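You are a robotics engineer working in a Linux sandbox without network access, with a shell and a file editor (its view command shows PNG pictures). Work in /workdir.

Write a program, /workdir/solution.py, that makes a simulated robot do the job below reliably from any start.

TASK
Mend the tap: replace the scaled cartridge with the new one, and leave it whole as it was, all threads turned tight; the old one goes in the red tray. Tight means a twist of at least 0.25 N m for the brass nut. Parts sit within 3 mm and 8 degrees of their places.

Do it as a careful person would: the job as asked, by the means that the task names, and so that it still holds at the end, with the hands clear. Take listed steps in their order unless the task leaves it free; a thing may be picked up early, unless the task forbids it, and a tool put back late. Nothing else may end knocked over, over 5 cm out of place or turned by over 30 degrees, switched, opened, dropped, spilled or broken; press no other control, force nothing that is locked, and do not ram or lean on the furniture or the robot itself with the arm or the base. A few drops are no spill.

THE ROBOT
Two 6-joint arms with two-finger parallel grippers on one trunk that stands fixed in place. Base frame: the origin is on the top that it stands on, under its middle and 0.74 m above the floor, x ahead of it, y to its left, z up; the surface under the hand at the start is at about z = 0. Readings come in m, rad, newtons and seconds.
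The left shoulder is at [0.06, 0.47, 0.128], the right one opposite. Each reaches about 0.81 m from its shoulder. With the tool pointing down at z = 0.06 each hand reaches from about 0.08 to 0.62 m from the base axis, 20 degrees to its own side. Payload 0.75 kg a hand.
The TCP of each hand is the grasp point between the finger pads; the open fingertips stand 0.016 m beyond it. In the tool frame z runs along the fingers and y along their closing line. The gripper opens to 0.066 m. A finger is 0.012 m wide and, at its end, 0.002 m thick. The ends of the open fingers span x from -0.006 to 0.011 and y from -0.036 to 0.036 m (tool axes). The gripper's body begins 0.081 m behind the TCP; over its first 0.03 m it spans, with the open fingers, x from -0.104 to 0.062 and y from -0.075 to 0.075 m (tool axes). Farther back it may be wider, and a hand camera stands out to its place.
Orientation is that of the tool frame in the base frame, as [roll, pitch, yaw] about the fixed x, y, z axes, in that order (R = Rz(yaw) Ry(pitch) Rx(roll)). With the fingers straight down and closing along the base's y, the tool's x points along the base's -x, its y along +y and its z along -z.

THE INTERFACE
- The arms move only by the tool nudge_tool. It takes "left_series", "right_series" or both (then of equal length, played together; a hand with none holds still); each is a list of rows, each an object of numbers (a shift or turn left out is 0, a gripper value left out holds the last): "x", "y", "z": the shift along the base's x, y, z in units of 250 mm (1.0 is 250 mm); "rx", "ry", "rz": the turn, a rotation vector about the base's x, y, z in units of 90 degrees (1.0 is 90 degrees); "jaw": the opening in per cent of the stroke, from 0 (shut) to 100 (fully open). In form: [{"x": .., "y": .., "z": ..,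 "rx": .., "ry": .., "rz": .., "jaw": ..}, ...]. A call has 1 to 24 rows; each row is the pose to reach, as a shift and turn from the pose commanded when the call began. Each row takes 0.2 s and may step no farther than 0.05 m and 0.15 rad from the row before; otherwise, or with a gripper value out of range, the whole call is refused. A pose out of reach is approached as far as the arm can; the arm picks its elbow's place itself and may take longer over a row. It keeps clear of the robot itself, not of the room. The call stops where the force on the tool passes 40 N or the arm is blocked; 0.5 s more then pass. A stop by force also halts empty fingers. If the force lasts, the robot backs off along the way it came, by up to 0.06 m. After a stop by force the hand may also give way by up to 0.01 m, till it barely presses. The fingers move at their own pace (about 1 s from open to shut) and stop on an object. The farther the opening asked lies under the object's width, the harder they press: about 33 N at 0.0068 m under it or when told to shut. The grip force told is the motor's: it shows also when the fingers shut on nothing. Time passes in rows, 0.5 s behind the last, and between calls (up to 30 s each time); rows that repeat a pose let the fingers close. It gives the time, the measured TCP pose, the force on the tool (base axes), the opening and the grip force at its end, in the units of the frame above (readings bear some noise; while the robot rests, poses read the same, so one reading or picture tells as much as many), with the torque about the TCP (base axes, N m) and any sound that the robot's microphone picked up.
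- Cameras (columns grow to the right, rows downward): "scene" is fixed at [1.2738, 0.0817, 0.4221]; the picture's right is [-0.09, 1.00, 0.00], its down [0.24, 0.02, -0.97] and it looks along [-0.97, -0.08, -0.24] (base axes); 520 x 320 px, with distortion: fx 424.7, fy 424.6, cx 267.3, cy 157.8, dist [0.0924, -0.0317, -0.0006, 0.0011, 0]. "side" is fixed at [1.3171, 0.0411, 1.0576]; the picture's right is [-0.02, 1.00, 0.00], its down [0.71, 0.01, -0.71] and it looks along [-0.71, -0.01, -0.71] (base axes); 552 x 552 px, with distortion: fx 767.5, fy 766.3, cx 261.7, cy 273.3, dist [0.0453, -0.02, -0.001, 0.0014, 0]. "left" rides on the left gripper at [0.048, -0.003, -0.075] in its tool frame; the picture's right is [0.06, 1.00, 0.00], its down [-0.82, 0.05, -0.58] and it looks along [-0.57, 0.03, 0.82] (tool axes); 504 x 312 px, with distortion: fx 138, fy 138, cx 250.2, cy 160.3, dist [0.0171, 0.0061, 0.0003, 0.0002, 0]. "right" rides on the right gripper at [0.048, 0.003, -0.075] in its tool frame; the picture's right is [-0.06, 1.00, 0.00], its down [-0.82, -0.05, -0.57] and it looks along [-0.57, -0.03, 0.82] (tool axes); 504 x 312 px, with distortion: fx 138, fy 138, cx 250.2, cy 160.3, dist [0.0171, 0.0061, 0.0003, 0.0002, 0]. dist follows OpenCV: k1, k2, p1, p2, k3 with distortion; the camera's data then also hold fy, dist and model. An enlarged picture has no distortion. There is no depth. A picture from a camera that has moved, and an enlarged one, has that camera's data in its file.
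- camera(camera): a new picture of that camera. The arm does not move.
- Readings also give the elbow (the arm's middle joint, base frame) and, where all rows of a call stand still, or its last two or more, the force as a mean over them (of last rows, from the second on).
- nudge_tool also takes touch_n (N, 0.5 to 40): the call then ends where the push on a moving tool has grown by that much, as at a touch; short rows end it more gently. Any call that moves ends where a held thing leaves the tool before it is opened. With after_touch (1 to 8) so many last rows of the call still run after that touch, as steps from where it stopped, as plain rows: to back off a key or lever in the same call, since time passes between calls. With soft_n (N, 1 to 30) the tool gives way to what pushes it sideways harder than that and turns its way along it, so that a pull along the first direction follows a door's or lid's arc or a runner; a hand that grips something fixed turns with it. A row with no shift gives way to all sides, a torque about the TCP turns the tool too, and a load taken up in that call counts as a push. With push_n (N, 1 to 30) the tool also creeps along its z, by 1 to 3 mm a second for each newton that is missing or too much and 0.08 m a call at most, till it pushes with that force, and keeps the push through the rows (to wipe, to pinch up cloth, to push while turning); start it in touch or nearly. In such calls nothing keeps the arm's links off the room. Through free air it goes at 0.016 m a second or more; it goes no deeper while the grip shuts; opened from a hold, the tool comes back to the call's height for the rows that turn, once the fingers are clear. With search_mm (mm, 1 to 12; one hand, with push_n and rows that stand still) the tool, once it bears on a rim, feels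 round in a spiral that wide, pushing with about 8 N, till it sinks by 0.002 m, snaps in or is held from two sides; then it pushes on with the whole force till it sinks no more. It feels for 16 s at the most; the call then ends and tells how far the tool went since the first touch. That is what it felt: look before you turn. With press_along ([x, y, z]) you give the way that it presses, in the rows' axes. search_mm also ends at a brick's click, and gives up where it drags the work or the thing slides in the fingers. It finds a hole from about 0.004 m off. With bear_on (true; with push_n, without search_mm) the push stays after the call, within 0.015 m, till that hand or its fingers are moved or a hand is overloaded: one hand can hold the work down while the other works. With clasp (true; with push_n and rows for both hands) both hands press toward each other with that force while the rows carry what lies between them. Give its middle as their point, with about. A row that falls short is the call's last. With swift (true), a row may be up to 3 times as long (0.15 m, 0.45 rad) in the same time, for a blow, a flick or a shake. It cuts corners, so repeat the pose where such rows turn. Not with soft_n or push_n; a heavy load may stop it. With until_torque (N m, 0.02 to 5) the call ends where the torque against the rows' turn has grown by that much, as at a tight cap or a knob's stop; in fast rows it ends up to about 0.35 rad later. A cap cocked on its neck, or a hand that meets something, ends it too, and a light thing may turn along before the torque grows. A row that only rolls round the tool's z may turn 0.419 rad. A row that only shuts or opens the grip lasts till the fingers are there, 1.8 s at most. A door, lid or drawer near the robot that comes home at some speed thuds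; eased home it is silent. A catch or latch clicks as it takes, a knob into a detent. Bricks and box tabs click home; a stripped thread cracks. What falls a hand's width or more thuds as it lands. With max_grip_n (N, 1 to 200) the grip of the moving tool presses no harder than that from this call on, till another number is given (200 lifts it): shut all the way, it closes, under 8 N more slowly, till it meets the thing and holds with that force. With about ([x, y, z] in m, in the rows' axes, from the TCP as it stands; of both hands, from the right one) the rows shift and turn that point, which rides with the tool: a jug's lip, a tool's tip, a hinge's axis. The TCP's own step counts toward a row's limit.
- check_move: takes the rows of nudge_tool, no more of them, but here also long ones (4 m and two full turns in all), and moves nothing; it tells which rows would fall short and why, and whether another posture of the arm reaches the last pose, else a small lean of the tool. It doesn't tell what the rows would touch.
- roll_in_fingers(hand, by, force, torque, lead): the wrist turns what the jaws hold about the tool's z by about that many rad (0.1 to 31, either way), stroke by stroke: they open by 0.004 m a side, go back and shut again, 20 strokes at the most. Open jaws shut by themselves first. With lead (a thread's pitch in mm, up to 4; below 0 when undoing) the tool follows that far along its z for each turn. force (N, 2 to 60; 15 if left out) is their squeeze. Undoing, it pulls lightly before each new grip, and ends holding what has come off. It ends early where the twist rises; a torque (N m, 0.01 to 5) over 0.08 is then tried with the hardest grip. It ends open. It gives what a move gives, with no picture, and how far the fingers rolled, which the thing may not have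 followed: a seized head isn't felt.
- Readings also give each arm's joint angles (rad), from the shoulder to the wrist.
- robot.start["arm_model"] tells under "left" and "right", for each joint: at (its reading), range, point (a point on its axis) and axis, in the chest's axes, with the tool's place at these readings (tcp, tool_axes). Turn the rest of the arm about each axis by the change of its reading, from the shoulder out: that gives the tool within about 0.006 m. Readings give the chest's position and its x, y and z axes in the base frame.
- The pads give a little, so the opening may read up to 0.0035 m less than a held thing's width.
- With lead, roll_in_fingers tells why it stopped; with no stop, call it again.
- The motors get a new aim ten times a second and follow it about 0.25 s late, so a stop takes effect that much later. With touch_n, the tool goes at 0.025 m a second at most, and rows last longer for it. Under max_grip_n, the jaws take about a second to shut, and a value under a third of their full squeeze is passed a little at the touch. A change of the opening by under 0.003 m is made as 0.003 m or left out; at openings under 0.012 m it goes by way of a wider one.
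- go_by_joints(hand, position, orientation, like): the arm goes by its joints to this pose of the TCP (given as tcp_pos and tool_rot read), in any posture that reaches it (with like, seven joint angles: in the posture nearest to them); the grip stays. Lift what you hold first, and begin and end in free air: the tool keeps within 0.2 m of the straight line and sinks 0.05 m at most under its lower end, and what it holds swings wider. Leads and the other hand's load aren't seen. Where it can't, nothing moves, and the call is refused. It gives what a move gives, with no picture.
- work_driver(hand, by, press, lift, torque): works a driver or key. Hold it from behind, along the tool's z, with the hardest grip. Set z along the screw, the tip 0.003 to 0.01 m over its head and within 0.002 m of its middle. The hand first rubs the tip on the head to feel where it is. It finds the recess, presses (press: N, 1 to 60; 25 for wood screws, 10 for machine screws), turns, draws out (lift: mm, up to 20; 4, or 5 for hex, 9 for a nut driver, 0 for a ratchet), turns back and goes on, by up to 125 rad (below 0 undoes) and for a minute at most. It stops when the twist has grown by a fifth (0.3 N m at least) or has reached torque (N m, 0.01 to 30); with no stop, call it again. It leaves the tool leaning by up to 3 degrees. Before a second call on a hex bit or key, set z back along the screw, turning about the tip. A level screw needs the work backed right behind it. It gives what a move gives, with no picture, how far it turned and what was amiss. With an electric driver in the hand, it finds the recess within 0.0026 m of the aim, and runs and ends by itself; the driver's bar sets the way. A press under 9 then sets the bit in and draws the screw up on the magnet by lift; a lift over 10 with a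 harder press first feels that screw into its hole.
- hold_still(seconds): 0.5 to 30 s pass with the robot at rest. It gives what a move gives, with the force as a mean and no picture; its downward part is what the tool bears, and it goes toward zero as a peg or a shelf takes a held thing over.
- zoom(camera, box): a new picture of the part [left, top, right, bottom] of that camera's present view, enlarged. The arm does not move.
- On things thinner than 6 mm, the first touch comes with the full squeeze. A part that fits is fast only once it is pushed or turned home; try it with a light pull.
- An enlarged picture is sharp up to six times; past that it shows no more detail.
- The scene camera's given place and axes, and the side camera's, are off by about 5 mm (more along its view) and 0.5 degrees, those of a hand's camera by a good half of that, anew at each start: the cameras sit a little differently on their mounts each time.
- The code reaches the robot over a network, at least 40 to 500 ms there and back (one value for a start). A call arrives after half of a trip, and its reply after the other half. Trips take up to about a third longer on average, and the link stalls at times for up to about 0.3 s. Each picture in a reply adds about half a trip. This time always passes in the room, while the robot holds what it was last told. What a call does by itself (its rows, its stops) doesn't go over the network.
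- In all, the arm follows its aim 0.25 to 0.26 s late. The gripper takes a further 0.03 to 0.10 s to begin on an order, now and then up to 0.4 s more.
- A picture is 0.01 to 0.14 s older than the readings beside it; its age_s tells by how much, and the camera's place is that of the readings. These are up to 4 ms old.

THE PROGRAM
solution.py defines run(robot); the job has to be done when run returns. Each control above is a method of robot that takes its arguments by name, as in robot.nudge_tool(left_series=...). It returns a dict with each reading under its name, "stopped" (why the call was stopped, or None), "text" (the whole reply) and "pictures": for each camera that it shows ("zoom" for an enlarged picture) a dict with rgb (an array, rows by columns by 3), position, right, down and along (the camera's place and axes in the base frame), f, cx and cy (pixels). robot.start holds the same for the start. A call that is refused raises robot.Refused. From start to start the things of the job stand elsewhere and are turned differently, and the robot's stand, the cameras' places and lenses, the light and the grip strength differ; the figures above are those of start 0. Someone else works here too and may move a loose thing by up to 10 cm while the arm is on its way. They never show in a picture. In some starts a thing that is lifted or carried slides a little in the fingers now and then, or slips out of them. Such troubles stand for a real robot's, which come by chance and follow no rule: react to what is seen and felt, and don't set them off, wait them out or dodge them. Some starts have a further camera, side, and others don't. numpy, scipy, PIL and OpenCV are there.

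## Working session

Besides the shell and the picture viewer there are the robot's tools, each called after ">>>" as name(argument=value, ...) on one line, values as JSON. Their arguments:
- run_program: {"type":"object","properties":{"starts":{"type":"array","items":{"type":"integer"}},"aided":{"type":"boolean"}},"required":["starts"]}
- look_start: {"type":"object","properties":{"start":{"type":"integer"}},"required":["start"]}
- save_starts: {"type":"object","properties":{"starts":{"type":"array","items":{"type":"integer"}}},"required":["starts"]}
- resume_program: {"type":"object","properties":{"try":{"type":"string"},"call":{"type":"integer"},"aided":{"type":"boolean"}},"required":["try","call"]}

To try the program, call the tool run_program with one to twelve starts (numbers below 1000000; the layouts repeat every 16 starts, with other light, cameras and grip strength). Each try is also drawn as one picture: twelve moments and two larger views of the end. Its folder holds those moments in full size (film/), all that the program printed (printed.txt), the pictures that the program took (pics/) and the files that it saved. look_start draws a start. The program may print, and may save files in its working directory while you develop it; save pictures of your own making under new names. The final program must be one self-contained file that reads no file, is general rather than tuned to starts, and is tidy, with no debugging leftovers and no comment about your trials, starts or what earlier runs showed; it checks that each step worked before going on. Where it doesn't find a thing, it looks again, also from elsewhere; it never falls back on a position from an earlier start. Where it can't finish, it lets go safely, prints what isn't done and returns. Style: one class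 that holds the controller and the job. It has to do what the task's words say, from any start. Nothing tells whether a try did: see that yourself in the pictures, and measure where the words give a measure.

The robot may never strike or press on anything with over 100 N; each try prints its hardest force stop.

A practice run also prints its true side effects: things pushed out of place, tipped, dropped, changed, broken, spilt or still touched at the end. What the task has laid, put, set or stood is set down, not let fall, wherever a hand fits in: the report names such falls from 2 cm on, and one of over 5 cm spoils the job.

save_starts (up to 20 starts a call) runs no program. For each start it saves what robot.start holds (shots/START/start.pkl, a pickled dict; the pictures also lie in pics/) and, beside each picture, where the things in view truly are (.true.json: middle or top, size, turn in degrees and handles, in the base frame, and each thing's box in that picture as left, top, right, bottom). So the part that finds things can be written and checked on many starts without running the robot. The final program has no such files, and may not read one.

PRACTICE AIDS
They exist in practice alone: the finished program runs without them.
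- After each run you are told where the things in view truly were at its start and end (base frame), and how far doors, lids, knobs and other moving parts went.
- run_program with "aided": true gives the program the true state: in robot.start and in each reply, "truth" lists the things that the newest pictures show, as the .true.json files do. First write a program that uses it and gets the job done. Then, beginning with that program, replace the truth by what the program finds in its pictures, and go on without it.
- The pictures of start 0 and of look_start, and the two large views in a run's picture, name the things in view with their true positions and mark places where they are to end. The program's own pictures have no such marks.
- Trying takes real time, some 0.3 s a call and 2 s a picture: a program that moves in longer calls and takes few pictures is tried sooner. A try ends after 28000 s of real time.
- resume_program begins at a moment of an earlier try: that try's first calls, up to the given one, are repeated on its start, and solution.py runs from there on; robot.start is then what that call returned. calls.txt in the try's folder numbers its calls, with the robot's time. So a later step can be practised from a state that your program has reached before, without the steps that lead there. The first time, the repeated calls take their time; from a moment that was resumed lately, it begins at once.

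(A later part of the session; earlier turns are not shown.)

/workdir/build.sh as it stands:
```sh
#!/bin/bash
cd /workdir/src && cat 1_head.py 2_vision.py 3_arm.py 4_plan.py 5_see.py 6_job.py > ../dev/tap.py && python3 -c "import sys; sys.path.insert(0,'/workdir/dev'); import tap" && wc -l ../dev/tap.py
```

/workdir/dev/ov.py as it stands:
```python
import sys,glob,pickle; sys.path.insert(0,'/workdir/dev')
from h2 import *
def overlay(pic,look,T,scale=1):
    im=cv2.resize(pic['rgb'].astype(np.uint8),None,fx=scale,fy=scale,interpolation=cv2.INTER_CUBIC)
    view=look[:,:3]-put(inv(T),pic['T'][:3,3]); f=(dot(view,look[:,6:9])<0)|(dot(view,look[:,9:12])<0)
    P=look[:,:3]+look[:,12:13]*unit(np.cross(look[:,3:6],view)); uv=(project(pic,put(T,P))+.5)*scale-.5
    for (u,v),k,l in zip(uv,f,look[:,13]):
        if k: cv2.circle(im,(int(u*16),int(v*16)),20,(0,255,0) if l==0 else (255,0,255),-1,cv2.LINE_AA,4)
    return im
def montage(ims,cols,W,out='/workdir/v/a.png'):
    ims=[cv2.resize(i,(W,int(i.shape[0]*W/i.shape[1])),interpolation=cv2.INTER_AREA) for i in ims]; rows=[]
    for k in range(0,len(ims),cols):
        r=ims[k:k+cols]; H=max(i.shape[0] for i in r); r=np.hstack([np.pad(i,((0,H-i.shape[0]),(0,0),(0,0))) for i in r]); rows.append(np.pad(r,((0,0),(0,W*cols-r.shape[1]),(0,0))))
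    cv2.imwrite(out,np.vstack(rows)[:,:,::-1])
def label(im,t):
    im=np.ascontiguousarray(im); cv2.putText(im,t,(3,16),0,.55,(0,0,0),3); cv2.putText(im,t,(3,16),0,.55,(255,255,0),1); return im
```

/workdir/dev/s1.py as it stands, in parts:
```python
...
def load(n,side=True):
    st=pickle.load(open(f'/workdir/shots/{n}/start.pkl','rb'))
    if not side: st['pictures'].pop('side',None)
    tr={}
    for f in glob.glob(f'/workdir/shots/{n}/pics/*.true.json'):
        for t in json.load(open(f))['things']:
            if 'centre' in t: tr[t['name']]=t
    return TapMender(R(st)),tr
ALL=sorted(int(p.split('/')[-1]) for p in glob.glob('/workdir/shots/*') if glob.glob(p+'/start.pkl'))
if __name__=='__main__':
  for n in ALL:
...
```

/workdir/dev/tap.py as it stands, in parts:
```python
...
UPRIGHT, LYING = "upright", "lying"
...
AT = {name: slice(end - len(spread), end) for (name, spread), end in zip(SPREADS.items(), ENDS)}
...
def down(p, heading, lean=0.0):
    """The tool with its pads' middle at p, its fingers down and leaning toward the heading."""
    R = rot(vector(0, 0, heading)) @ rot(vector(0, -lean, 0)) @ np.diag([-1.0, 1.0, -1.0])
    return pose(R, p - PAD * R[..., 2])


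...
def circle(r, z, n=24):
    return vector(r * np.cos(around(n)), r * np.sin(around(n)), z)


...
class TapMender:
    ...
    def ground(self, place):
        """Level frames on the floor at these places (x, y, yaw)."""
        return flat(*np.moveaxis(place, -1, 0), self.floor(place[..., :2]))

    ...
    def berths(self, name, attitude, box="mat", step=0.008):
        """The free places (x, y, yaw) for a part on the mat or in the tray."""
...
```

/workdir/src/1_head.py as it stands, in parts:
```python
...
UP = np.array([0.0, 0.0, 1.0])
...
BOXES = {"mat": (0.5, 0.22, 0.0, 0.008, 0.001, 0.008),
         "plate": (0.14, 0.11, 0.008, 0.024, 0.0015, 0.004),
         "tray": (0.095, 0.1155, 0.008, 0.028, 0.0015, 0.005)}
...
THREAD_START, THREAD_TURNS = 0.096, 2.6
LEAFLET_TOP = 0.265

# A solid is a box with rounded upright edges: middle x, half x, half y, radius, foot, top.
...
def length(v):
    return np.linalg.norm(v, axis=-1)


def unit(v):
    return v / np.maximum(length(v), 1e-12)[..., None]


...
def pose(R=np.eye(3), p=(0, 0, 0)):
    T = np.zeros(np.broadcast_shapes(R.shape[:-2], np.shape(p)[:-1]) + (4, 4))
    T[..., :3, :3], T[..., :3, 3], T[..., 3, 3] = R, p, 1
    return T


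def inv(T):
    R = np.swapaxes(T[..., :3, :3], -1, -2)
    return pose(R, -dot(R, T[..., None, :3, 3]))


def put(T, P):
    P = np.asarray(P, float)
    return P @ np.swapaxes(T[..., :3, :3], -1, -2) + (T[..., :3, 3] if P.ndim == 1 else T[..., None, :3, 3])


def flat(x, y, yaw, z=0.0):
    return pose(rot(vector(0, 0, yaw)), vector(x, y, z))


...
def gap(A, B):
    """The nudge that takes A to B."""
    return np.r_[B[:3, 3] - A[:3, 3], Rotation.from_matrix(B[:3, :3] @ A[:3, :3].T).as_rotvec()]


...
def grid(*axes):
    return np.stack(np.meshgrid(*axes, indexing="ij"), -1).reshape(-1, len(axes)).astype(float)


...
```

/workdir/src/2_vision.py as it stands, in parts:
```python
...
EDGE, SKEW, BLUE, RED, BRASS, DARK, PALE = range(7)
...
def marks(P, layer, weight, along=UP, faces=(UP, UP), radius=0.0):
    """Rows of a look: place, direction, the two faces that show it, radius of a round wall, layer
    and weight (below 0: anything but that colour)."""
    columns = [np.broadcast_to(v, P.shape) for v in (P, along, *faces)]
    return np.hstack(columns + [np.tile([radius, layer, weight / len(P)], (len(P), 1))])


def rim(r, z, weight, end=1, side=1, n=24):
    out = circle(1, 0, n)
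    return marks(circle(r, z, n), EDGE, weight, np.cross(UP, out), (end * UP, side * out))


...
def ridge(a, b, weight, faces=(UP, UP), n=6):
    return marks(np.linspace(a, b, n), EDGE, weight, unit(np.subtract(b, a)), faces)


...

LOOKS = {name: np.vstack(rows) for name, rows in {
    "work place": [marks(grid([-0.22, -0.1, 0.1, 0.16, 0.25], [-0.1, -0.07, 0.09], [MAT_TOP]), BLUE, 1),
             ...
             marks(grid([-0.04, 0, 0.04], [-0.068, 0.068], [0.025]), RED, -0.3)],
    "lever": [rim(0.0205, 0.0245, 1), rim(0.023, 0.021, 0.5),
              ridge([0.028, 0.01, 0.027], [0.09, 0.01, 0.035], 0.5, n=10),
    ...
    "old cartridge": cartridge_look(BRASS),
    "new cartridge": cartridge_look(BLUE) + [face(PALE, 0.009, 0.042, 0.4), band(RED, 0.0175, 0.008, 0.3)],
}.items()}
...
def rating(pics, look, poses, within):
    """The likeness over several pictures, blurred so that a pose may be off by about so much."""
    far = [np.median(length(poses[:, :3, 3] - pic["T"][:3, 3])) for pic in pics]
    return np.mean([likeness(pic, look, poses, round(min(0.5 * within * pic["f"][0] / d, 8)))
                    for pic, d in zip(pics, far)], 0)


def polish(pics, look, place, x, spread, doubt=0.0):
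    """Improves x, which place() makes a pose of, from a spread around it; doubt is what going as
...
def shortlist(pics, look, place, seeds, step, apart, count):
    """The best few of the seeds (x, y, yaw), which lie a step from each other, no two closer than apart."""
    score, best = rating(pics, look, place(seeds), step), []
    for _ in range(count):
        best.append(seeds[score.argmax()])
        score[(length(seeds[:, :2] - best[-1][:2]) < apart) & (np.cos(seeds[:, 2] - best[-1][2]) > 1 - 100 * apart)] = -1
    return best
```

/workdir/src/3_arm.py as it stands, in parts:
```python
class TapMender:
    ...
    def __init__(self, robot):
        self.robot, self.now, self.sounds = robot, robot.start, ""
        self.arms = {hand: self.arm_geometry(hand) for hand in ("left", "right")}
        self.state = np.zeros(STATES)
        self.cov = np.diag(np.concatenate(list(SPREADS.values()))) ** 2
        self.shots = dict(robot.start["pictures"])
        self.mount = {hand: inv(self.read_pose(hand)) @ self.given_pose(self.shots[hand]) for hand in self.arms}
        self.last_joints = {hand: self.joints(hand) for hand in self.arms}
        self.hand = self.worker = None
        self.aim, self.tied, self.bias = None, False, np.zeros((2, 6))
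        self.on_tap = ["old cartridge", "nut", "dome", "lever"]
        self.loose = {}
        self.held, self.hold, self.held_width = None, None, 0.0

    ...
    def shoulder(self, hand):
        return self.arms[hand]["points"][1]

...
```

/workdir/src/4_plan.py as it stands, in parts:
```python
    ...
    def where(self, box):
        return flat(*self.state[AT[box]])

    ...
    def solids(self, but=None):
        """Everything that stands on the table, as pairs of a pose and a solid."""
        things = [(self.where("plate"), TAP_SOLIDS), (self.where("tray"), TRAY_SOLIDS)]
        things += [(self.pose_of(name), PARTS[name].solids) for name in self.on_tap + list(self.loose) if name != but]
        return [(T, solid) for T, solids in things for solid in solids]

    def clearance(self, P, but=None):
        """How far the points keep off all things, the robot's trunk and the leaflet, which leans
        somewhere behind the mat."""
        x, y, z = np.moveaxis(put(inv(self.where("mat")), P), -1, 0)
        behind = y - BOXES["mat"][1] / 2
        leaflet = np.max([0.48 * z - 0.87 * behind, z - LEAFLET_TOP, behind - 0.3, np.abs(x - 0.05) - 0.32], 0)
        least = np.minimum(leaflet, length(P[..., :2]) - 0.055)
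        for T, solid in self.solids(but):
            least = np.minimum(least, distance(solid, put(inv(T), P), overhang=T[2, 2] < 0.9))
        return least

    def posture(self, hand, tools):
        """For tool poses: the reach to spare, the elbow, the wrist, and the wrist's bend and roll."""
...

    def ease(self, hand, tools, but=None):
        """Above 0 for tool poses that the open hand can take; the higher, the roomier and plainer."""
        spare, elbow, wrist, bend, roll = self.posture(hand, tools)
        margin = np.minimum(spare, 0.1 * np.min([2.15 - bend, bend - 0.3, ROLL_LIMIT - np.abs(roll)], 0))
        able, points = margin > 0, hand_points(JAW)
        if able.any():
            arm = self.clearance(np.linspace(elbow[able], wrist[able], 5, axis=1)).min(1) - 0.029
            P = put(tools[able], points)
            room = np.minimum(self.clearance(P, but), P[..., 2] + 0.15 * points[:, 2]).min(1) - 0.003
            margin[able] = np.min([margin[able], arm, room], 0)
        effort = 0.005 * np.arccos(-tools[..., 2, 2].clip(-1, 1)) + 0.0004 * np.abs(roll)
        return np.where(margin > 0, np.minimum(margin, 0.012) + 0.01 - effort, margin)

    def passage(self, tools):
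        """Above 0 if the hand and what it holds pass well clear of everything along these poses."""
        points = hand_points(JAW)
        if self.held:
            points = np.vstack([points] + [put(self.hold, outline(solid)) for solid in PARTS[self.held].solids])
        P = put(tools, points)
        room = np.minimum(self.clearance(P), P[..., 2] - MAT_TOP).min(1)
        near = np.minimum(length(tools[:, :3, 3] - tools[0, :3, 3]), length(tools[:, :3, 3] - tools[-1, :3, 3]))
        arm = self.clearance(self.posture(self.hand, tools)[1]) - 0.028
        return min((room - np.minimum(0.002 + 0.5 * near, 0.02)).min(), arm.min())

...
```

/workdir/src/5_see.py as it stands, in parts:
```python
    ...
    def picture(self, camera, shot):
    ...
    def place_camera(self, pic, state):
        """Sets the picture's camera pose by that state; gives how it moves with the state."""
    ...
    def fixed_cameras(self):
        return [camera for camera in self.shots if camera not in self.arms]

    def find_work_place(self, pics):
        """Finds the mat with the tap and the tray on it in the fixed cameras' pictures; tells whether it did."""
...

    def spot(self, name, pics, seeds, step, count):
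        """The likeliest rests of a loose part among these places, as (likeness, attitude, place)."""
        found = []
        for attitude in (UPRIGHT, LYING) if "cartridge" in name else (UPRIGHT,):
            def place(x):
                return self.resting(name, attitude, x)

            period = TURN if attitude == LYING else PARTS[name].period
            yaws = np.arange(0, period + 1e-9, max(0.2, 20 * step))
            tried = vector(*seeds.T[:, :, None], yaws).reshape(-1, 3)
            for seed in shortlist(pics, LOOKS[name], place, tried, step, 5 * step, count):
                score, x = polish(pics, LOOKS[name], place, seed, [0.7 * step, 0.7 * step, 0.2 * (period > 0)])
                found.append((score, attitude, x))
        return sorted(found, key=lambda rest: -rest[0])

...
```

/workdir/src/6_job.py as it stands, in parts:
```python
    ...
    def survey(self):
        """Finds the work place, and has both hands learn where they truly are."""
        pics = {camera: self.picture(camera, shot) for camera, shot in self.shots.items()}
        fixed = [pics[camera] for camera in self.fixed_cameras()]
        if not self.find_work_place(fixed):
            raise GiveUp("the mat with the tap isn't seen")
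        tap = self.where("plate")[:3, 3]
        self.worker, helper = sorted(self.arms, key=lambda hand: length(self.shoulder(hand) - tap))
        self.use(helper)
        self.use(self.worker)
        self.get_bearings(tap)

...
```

View /workdir/v/a.png

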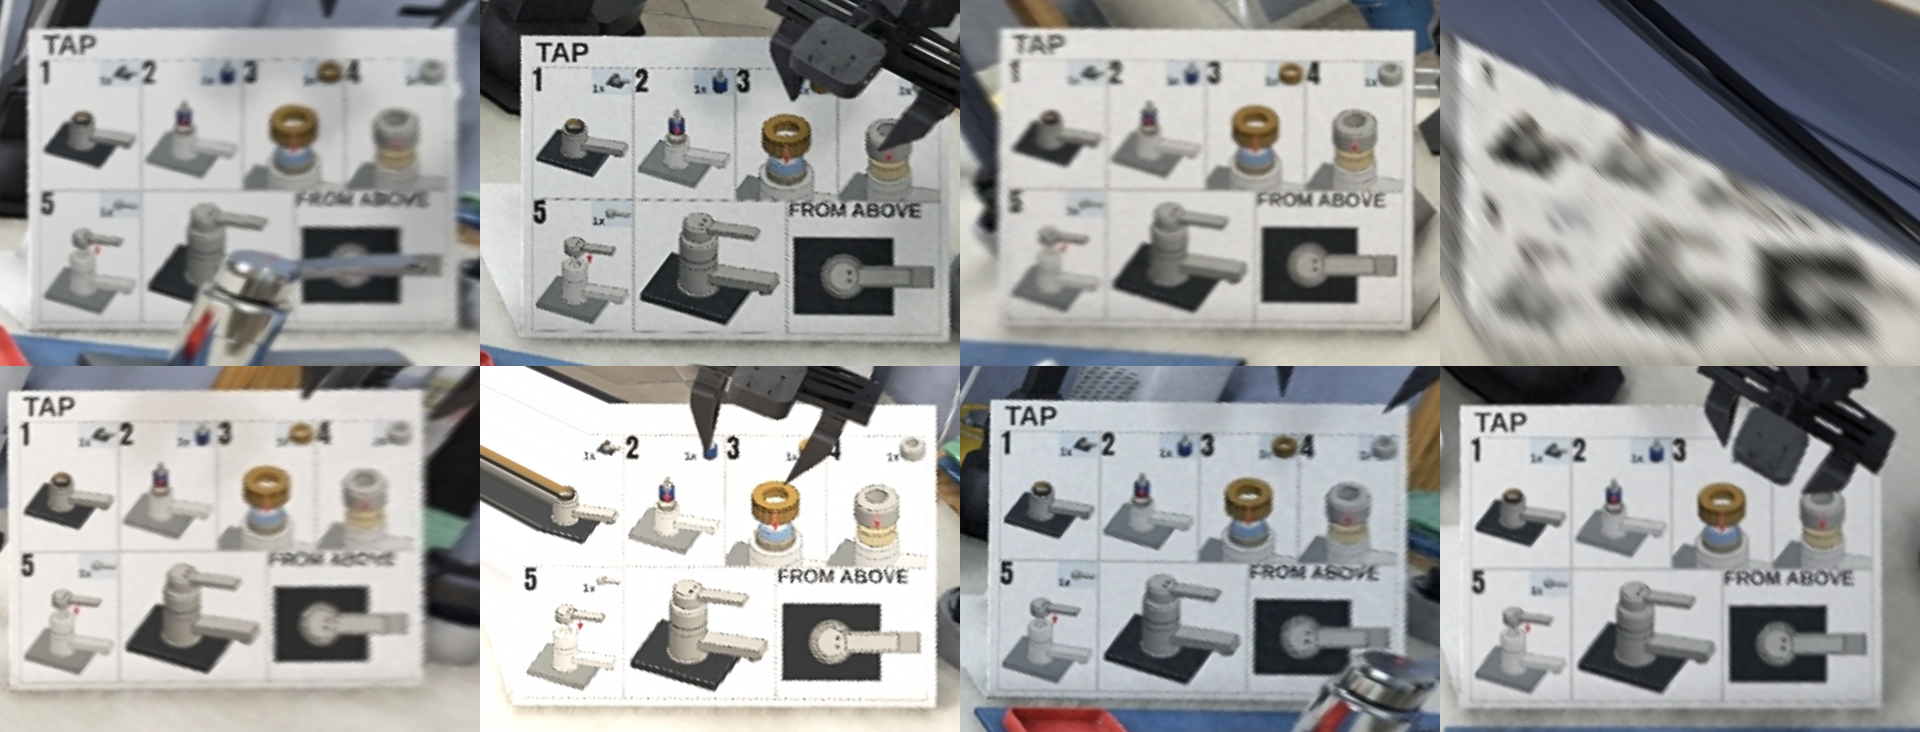

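```bash
cd /workdir/src && python3 - <<'EOF'
s=open('1_head.py').read()
s=s.replace("LEAFLET_TOP = 0.265\n","# The leaflet's face leans back from its front edge, which its x runs along.\nLEAFLET_WIDTH, LEAFLET_SLOPE = 0.42, np.array([0, 0.152, 0.265])\n")
open('1_head.py','w').write(s)
s=open('2_vision.py').read()
s=s.replace('''LOOKS = {''','''def on_leaflet(*spots):
    """Points given by how far they lie along the leaflet (m) and up it (0 to 1)."""
    return np.array([[x, 0, 0] + up * LEAFLET_SLOPE for x, up in spots])


LOOKS = {''')
s=s.replace('''    "lever": [rim(''','''    "leaflet": [marks(on_leaflet(*grid([0.062, 0.074], [0.14, 0.23, 0.32]), *grid([0.1, 0.14], [0.13, 0.33]), (-0.076, 0.17),
                                 (-0.04, 0.1), (-0.02, 0.085), (-0.06, 0.2), (-0.18, 0.615), (-0.15, 0.575)), DARK, 1),
                marks(on_leaflet(*grid(np.linspace(-0.13, 0.19, 6), [0.03, 0.95]), *grid([0.04, -0.09], [0.25, 0.33]),
                                 (0.17, 0.12), (0.17, 0.34), (-0.13, 0.72), (0.1, 0.7), (0, 0.7)), PALE, 1),
                marks(on_leaflet((0.034, 0.71), (0.05, 0.68), (0.067, 0.71)), BRASS, 0.3),
                ridge(*on_leaflet((0.054, 0.13), (0.054, 0.33)), 0.2), ridge(*on_leaflet((-0.2, 1), (0.2, 1)), 0.2),
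                ridge(*on_leaflet((0.06, 0.11), (0.145, 0.11)), 0.2), ridge(*on_leaflet((0.06, 0.352), (0.145, 0.352)), 0.2)],
    "lever": [rim(''')
open('2_vision.py','w').write(s)
s=open('4_plan.py').read()
i=s.index('    def clearance'); j=s.index('        for T, solid in self.solids(but):')
s=s[:i]+'''    def clearance(self, P, but=None):
        """How far the points keep off the things, the leaflet and the robot's trunk."""
        Q = put(inv(self.leaflet), P)
        leaflet = np.max([Q @ np.cross([1, 0, 0], unit(LEAFLET_SLOPE)) - 0.005, Q[..., 2] - LEAFLET_SLOPE[2],
                          Q[..., 1] - LEAFLET_SLOPE[1] - 0.025, np.abs(Q[..., 0]) - LEAFLET_WIDTH / 2 - 0.01], 0)
        least = np.minimum(leaflet, length(P[..., :2]) - 0.055)
'''+s[j:]
s=s.replace('''            arm = self.clearance(np.linspace(elbow[able], wrist[able], 5, axis=1)).min(1) - 0.029
''','''            arm = self.arm_room(hand, elbow[able], wrist[able])
''')
s=s.replace('''        arm = self.clearance(self.posture(self.hand, tools)[1]) - 0.028
''','''        arm = self.arm_room(self.hand, *self.posture(self.hand, tools)[1:3])
''')
s=s.replace('''    def ease(self''','''    def arm_room(self, hand, elbow, wrist):
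        """How far the arm's links keep off the things. The upper arm is cranked upward."""
        crank = elbow + 0.03 * UP
        links = [np.linspace(a, b, 7, axis=1)[:, 1:] for a, b in ((wrist, elbow), ((crank + self.shoulder(hand)) / 2, crank))]
        return self.clearance(np.hstack(links)).min(1) - 0.029

    def ease(self''')
open('4_plan.py','w').write(s)
s=open('5_see.py').read()
s=s.replace('''    def spot(self''','''    def find_leaflet(self, pics):
        """Finds the leaflet behind the mat. Unseen, it is taken to stand right at the mat's edge."""
        def place(x):
            return self.where("mat") @ flat(*x.T)

        for pic in pics:
            self.place_camera(pic, self.state)
        look, edge = LOOKS["leaflet"], BOXES["mat"][1] / 2
        seeds = grid(np.arange(-0.3, 0.3, 0.012), edge + np.arange(0, 0.2, 0.012), np.arange(-0.5, 0.51, 0.05))
        score, x = max((polish(pics, look, place, seed, [0.008, 0.008, 0.04])
                        for seed in shortlist(pics, look, place, seeds, 0.012, 0.03, 3)), key=lambda found: found[0])
        self.leaflet = place(x if score > 0.55 else np.array([0, edge, 0]))

    def spot(self''')
open('5_see.py','w').write(s)
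s=open('3_arm.py').read()
s=s.replace("        self.loose = {}\n","        self.loose, self.leaflet = {}, None\n")
open('3_arm.py','w').write(s)
s=open('6_job.py').read()
s=s.replace('''        tap = self.where("plate")[:3, 3]
        self.worker''','''        self.find_leaflet(fixed)
        tap = self.where("plate")[:3, 3]
        self.worker''')
open('6_job.py','w').write(s)
EOF
../build.sh; cd ../dev; cat > s5.py <<'EOF'
from s1 import *
for n in ALL:
  out=[]
  for side in (False,True):
    b,tr=load(n,side); pics=[b.picture(c,b.shots[c]) for c in b.fixed_cameras()]; b.find_work_place(pics); t=time.time(); b.find_leaflet(pics); t=time.time()-t
    T=flat(*tr['cover dome']['centre'][:2],np.radians(tr['tap body']['yaw'])); l=tr['tap leaflet']; L=inv(T)@flat(*l['centre'][:2],np.radians(l['yaw']))@pose(p=[0,-.0965,0])
    e=gap(L,inv(b.where('plate'))@b.leaflet)
    out.append('%.2f %s %.1fs'%(rating(pics,LOOKS['leaflet'],b.leaflet[None],0)[0],e[[0,1,5]]*[1e3,1e3,57.3],t))
  print(n,*out,sep='\t')
EOF
python3 s5.py
```

```text
1450 ../dev/tap.py
0	0.69 [ 7.  -0.9  2.4] 0.4s	0.69 [ 6.  -0.7  1. ] 0.7s
1	0.68 [ 2.9 -1.1  0.6] 0.4s	0.65 [ 2.5 -2.3  0.2] 0.8s
2	0.65 [2.8 5.  0. ] 0.4s	0.67 [-0.4 -1.2  0.2] 0.7s
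3	0.71 [5.1 0.6 0.1] 0.4s	0.68 [ 3.1 -2.2  0.8] 0.7s
4	0.72 [ 1.3  4.6 -5.2] 0.4s	0.74 [ 5.8 -3.1  0.2] 0.8s
5	0.71 [ 3.5 -1.9 -0.2] 0.4s	0.56 [ 3.3 -1.3  0.3] 0.8s
6	0.66 [ 0.5  4.9 -2.7] 0.4s	0.66 [ 4.7 -3.4  0.1] 0.8s
8	0.68 [ 1.9 -8.1  1.5] 0.4s	0.65 [ 2.4 -2.6  0.3] 0.8s
9	0.66 [ 2.3 -2.   0.8] 0.4s	0.65 [ 2.3 -3.9  2.3] 0.7s
10	0.62 [8.1 1.3 1.8] 0.4s	0.23 [-43.2 -84.7   4.3] 0.8s
11	0.75 [4.6 1.4 0. ] 0.4s	0.75 [ 1.1 -2.9 -0.3] 0.7s
12	0.66 [ 7.  -3.7  1.9] 0.4s	0.66 [ 3.6 -6.3  1.7] 0.7s
13	0.69 [ 7.3 -1.7  2. ] 0.4s	0.67 [ 1.7 -3.7 -0.2] 0.7s
14	0.64 [ 7.5 -3.   3.5] 0.3s	0.61 [ 2.2 -4.1  0.5] 0.7s
15	0.63 [-0.1  6.7 -0.6] 0.3s	0.64 [ 0.2 -1.8 -0.9] 0.8s
16	0.78 [9.4 5.9 0.4] 0.4s	0.80 [ 3.8  1.6 -0.4] 0.8s
17	0.70 [ 0.5 -8.   1.8] 0.3s	0.65 [ 1.8 -8.1  2.3] 0.8s
20	0.61 [11.6  2.7  3.3] 0.4s	0.60 [ 4.4 -6.4  3.3] 0.8s
21	0.76 [ 4.3 -2.2 -1.3] 0.4s	0.74 [ 3.9 -1.7 -1.6] 0.7s
22	0.69 [4.5 0.5 0.2] 0.4s	0.71 [ 6.2 -3.7 -0. ] 0.7s
23	0.72 [ 4.7 -2.1  0.9] 0.4s	0.72 [ 3.2 -2.7  0.8] 0.8s
25	0.64 [ 3.2 -5.7  2.1] 0.4s	0.56 [ 3.9 -7.6  3.2] 0.8s
31	0.77 [ 3.9 -3.4  1.2] 0.4s	0.70 [ 3.2 -2.1  0.4] 0.8s
37	0.66 [ 4.8 -3.4  0.3] 0.4s	0.66 [ 3.  -3.2 -0.8] 0.8s
39	0.70 [ 6.9  5.2 -2.1] 0.4s	0.70 [ 1.5 -1.1  0.2] 0.8s
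41	0.67 [ 5.5 -2.8  2.4] 0.4s	0.65 [ 2.1 -1.6  0.3] 0.8s
55	0.65 [ 7.1 -5.3  2.8] 0.4s	0.62 [ 2.9 -5.   1.5] 0.8s
```

```bash
cd /workdir/src && python3 - <<'EOF'
s=open('2_vision.py').read()
s=s.replace('''def on_leaflet(*spots):''','''def on_leaflet(*spots):''').replace("np.array([[x, 0, 0] + up * LEAFLET_SLOPE for x, up in spots])","np.array([[x + 0.004, -0.003, 0] + up * LEAFLET_SLOPE for x, up in spots])")
open('2_vision.py','w').write(s)
s=open('5_see.py').read()
i=s.index('        score, x = max((polish(pics, look, place, seed, [0.008, 0.008, 0.04])'); j=s.index('    def spot(self')
s=s[:i]+'''        score, x = max((polish([pic], look, place, seed, [0.008, 0.008, 0.04]) for pic in pics
                        for seed in shortlist([pic], look, place, seeds, 0.012, 0.03, 2)), key=lambda found: found[0])
        showing = [pic for pic in pics if rating([pic], look, place(x[None]), 0.01) > 0.45]
        if score > 0.55 and showing:
            self.leaflet = place(polish(showing, look, place, x, [0.008, 0.008, 0.04])[1])
        elif self.leaflet is None:
            self.leaflet = place(np.array([0, edge, 0]))

'''+s[j:]
open('5_see.py','w').write(s)
EOF
../build.sh; cd ../dev; python3 s5.py | cut -f2,3 | paste - - | cut -c1-150 | head -14; cat > s6.py <<'EOF'
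from s1 import *
from ov import montage,label
def setup(n):
    b,tr=load(n); true=np.r_[tr['cover dome']['centre'][:2],np.radians(tr['tap body']['yaw'])]
    b.state[AT['plate']]=true; T=b.where('plate')
    b.state[AT['mat']]=np.r_[put(T,[.015,-.005,0])[:2],true[2]]; b.state[AT['tray']]=np.r_[put(T,[-.175,.025,0])[:2],true[2]]
    l=tr['tap leaflet']; b.leaflet=flat(*l['centre'][:2],np.radians(l['yaw']))@pose(p=[0,-.0965,0]); b.worker='right'
    c=tr['new cartridge']; 
    b.loose['new cartridge']=(UPRIGHT,np.r_[c['centre'][:2],np.radians(c['yaw'])]) if c['tilt']<45 else (LYING,np.r_[c['centre'][:2],np.radians({9:37,15:22}[n%16])])
    return b,T
LAY=(0,1,2,3,4,5,6,23,8,9,10,11,12,13,14,15)
if __name__=='__main__':
  ims=[]
  for n in LAY:
    b,T=setup(n); c=b.loose.pop('new cartridge'); b.on_tap.remove('lever'); im=np.full((260,520,3),60,np.uint8); px=lambda P:tuple(((put(inv(T),P)[:2]*[1,-1]+[.245,.13])*1e3).astype(int))
    places=b.berths('dome',UPRIGHT)
    for lean,col in((.45,(200,60,60)),(.3,(230,150,0)),(.15,(230,230,0)),(0,(0,230,0))):
        tools=b.ground(places)@down(.016*UP,0,lean); e=b.ease('right',tools)
        for p in np.unique(places[e>0,:2].round(5),axis=0): cv2.circle(im,px(np.r_[p,0]),4,col,-1)
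    cv2.circle(im,px(np.r_[c[1][:2],0]),17,(80,120,255),2); cv2.rectangle(im,(175,75),(315,185),(200,200,200)); cv2.rectangle(im,(10,25),(510,245),(100,100,255))
    ims.append(label(im,str(n)))
  montage(ims,4,480)
EOF
python3 s6.py
```

```text
1454 ../dev/tap.py
0.69 [3.4 0.4 2.8] 0.4s	0.69 [1.4 1.1 0.9] 0.8s	0.68 [-0.9  2.2  0.4] 0.4s	0.65 [-0.4  0.1  0.6] 0.7s
0.65 [-1.6  8.1 -0.2] 0.4s	0.67 [-3.9  1.9  0.3] 0.7s	0.71 [0.6 3.  0. ] 0.4s	0.68 [-1.1  0.4  0.8] 0.8s
0.71 [-2.5  9.3 -5.7] 0.4s	0.73 [0.8 0.5 0. ] 0.8s	0.70 [-1.   1.9 -0.7] 0.4s	0.55 [-2.6  2.5 -0.7] 0.7s
0.66 [-2.8  8.5 -2.6] 0.4s	0.66 [ 1.2  0.3 -0. ] 0.8s	0.69 [-2.  -4.9  1.5] 0.4s	0.65 [-1.4  0.6  0.3] 0.8s
0.66 [-1.6  1.3  0.7] 0.4s	0.65 [-2.7 -2.1  2.5] 0.8s	0.62 [7.1 3.2 5.6] 0.4s	0.42 [8.8 2.3 6.2] 0.8s
0.75 [0.3 4.  0. ] 0.4s	0.75 [-2.8  0.2 -0.4] 0.8s	0.65 [3.6 0.4 1.6] 0.4s	0.66 [-0.4 -3.7  1.7] 0.7s
0.68 [ 0.9 -0.7  2.1] 0.4s	0.67 [-2.2 -0.7 -0.1] 0.7s	0.65 [5.3 0.6 5.2] 0.4s	0.54 [ 5.4 -1.3  5.4] 0.7s
0.63 [-4.  10.6 -0.9] 0.4s	0.64 [-3.9  1.9 -1.3] 0.7s	0.78 [4.9 7.8 0.3] 0.4s	0.80 [-0.7  3.6 -0.4] 0.8s
0.70 [-3.3 -4.7  1.8] 0.4s	0.65 [-0.4 -1.2  1.1] 0.8s	0.61 [5.7 2.4 3.4] 0.4s	0.51 [9.7 5.9 2.5] 0.8s
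0.76 [-0.1  0.8 -1.4] 0.4s	0.74 [ 0.1  1.3 -1.5] 0.8s	0.69 [ 1.8  3.4 -0.2] 0.4s	0.71 [ 2.7 -0.1 -0. ] 0.8s
0.72 [-0.7  2.7  1.1] 0.4s	0.72 [-0.8  0.2  0.8] 0.8s	0.64 [-0.8 -2.   1.8] 0.4s	0.54 [4.6 0.3 1.9] 0.8s
0.77 [ 1.9 -1.7  1.9] 0.4s	0.70 [-0.3  0.   0.6] 0.8s	0.66 [ 0.5 -0.7  0.2] 0.4s	0.66 [-1.3 -0.3 -0.9] 0.8s
0.70 [ 3.1  8.3 -2.1] 0.4s	0.70 [-2.6  1.9  0.2] 0.8s	0.67 [-1.1  0.5  0.9] 0.4s	0.65 [-1.5  1.8  0.4] 0.8s
0.65 [ 3.  -2.6  2.7] 0.4s	0.62 [-1.3 -1.   1.9] 0.7s	
```

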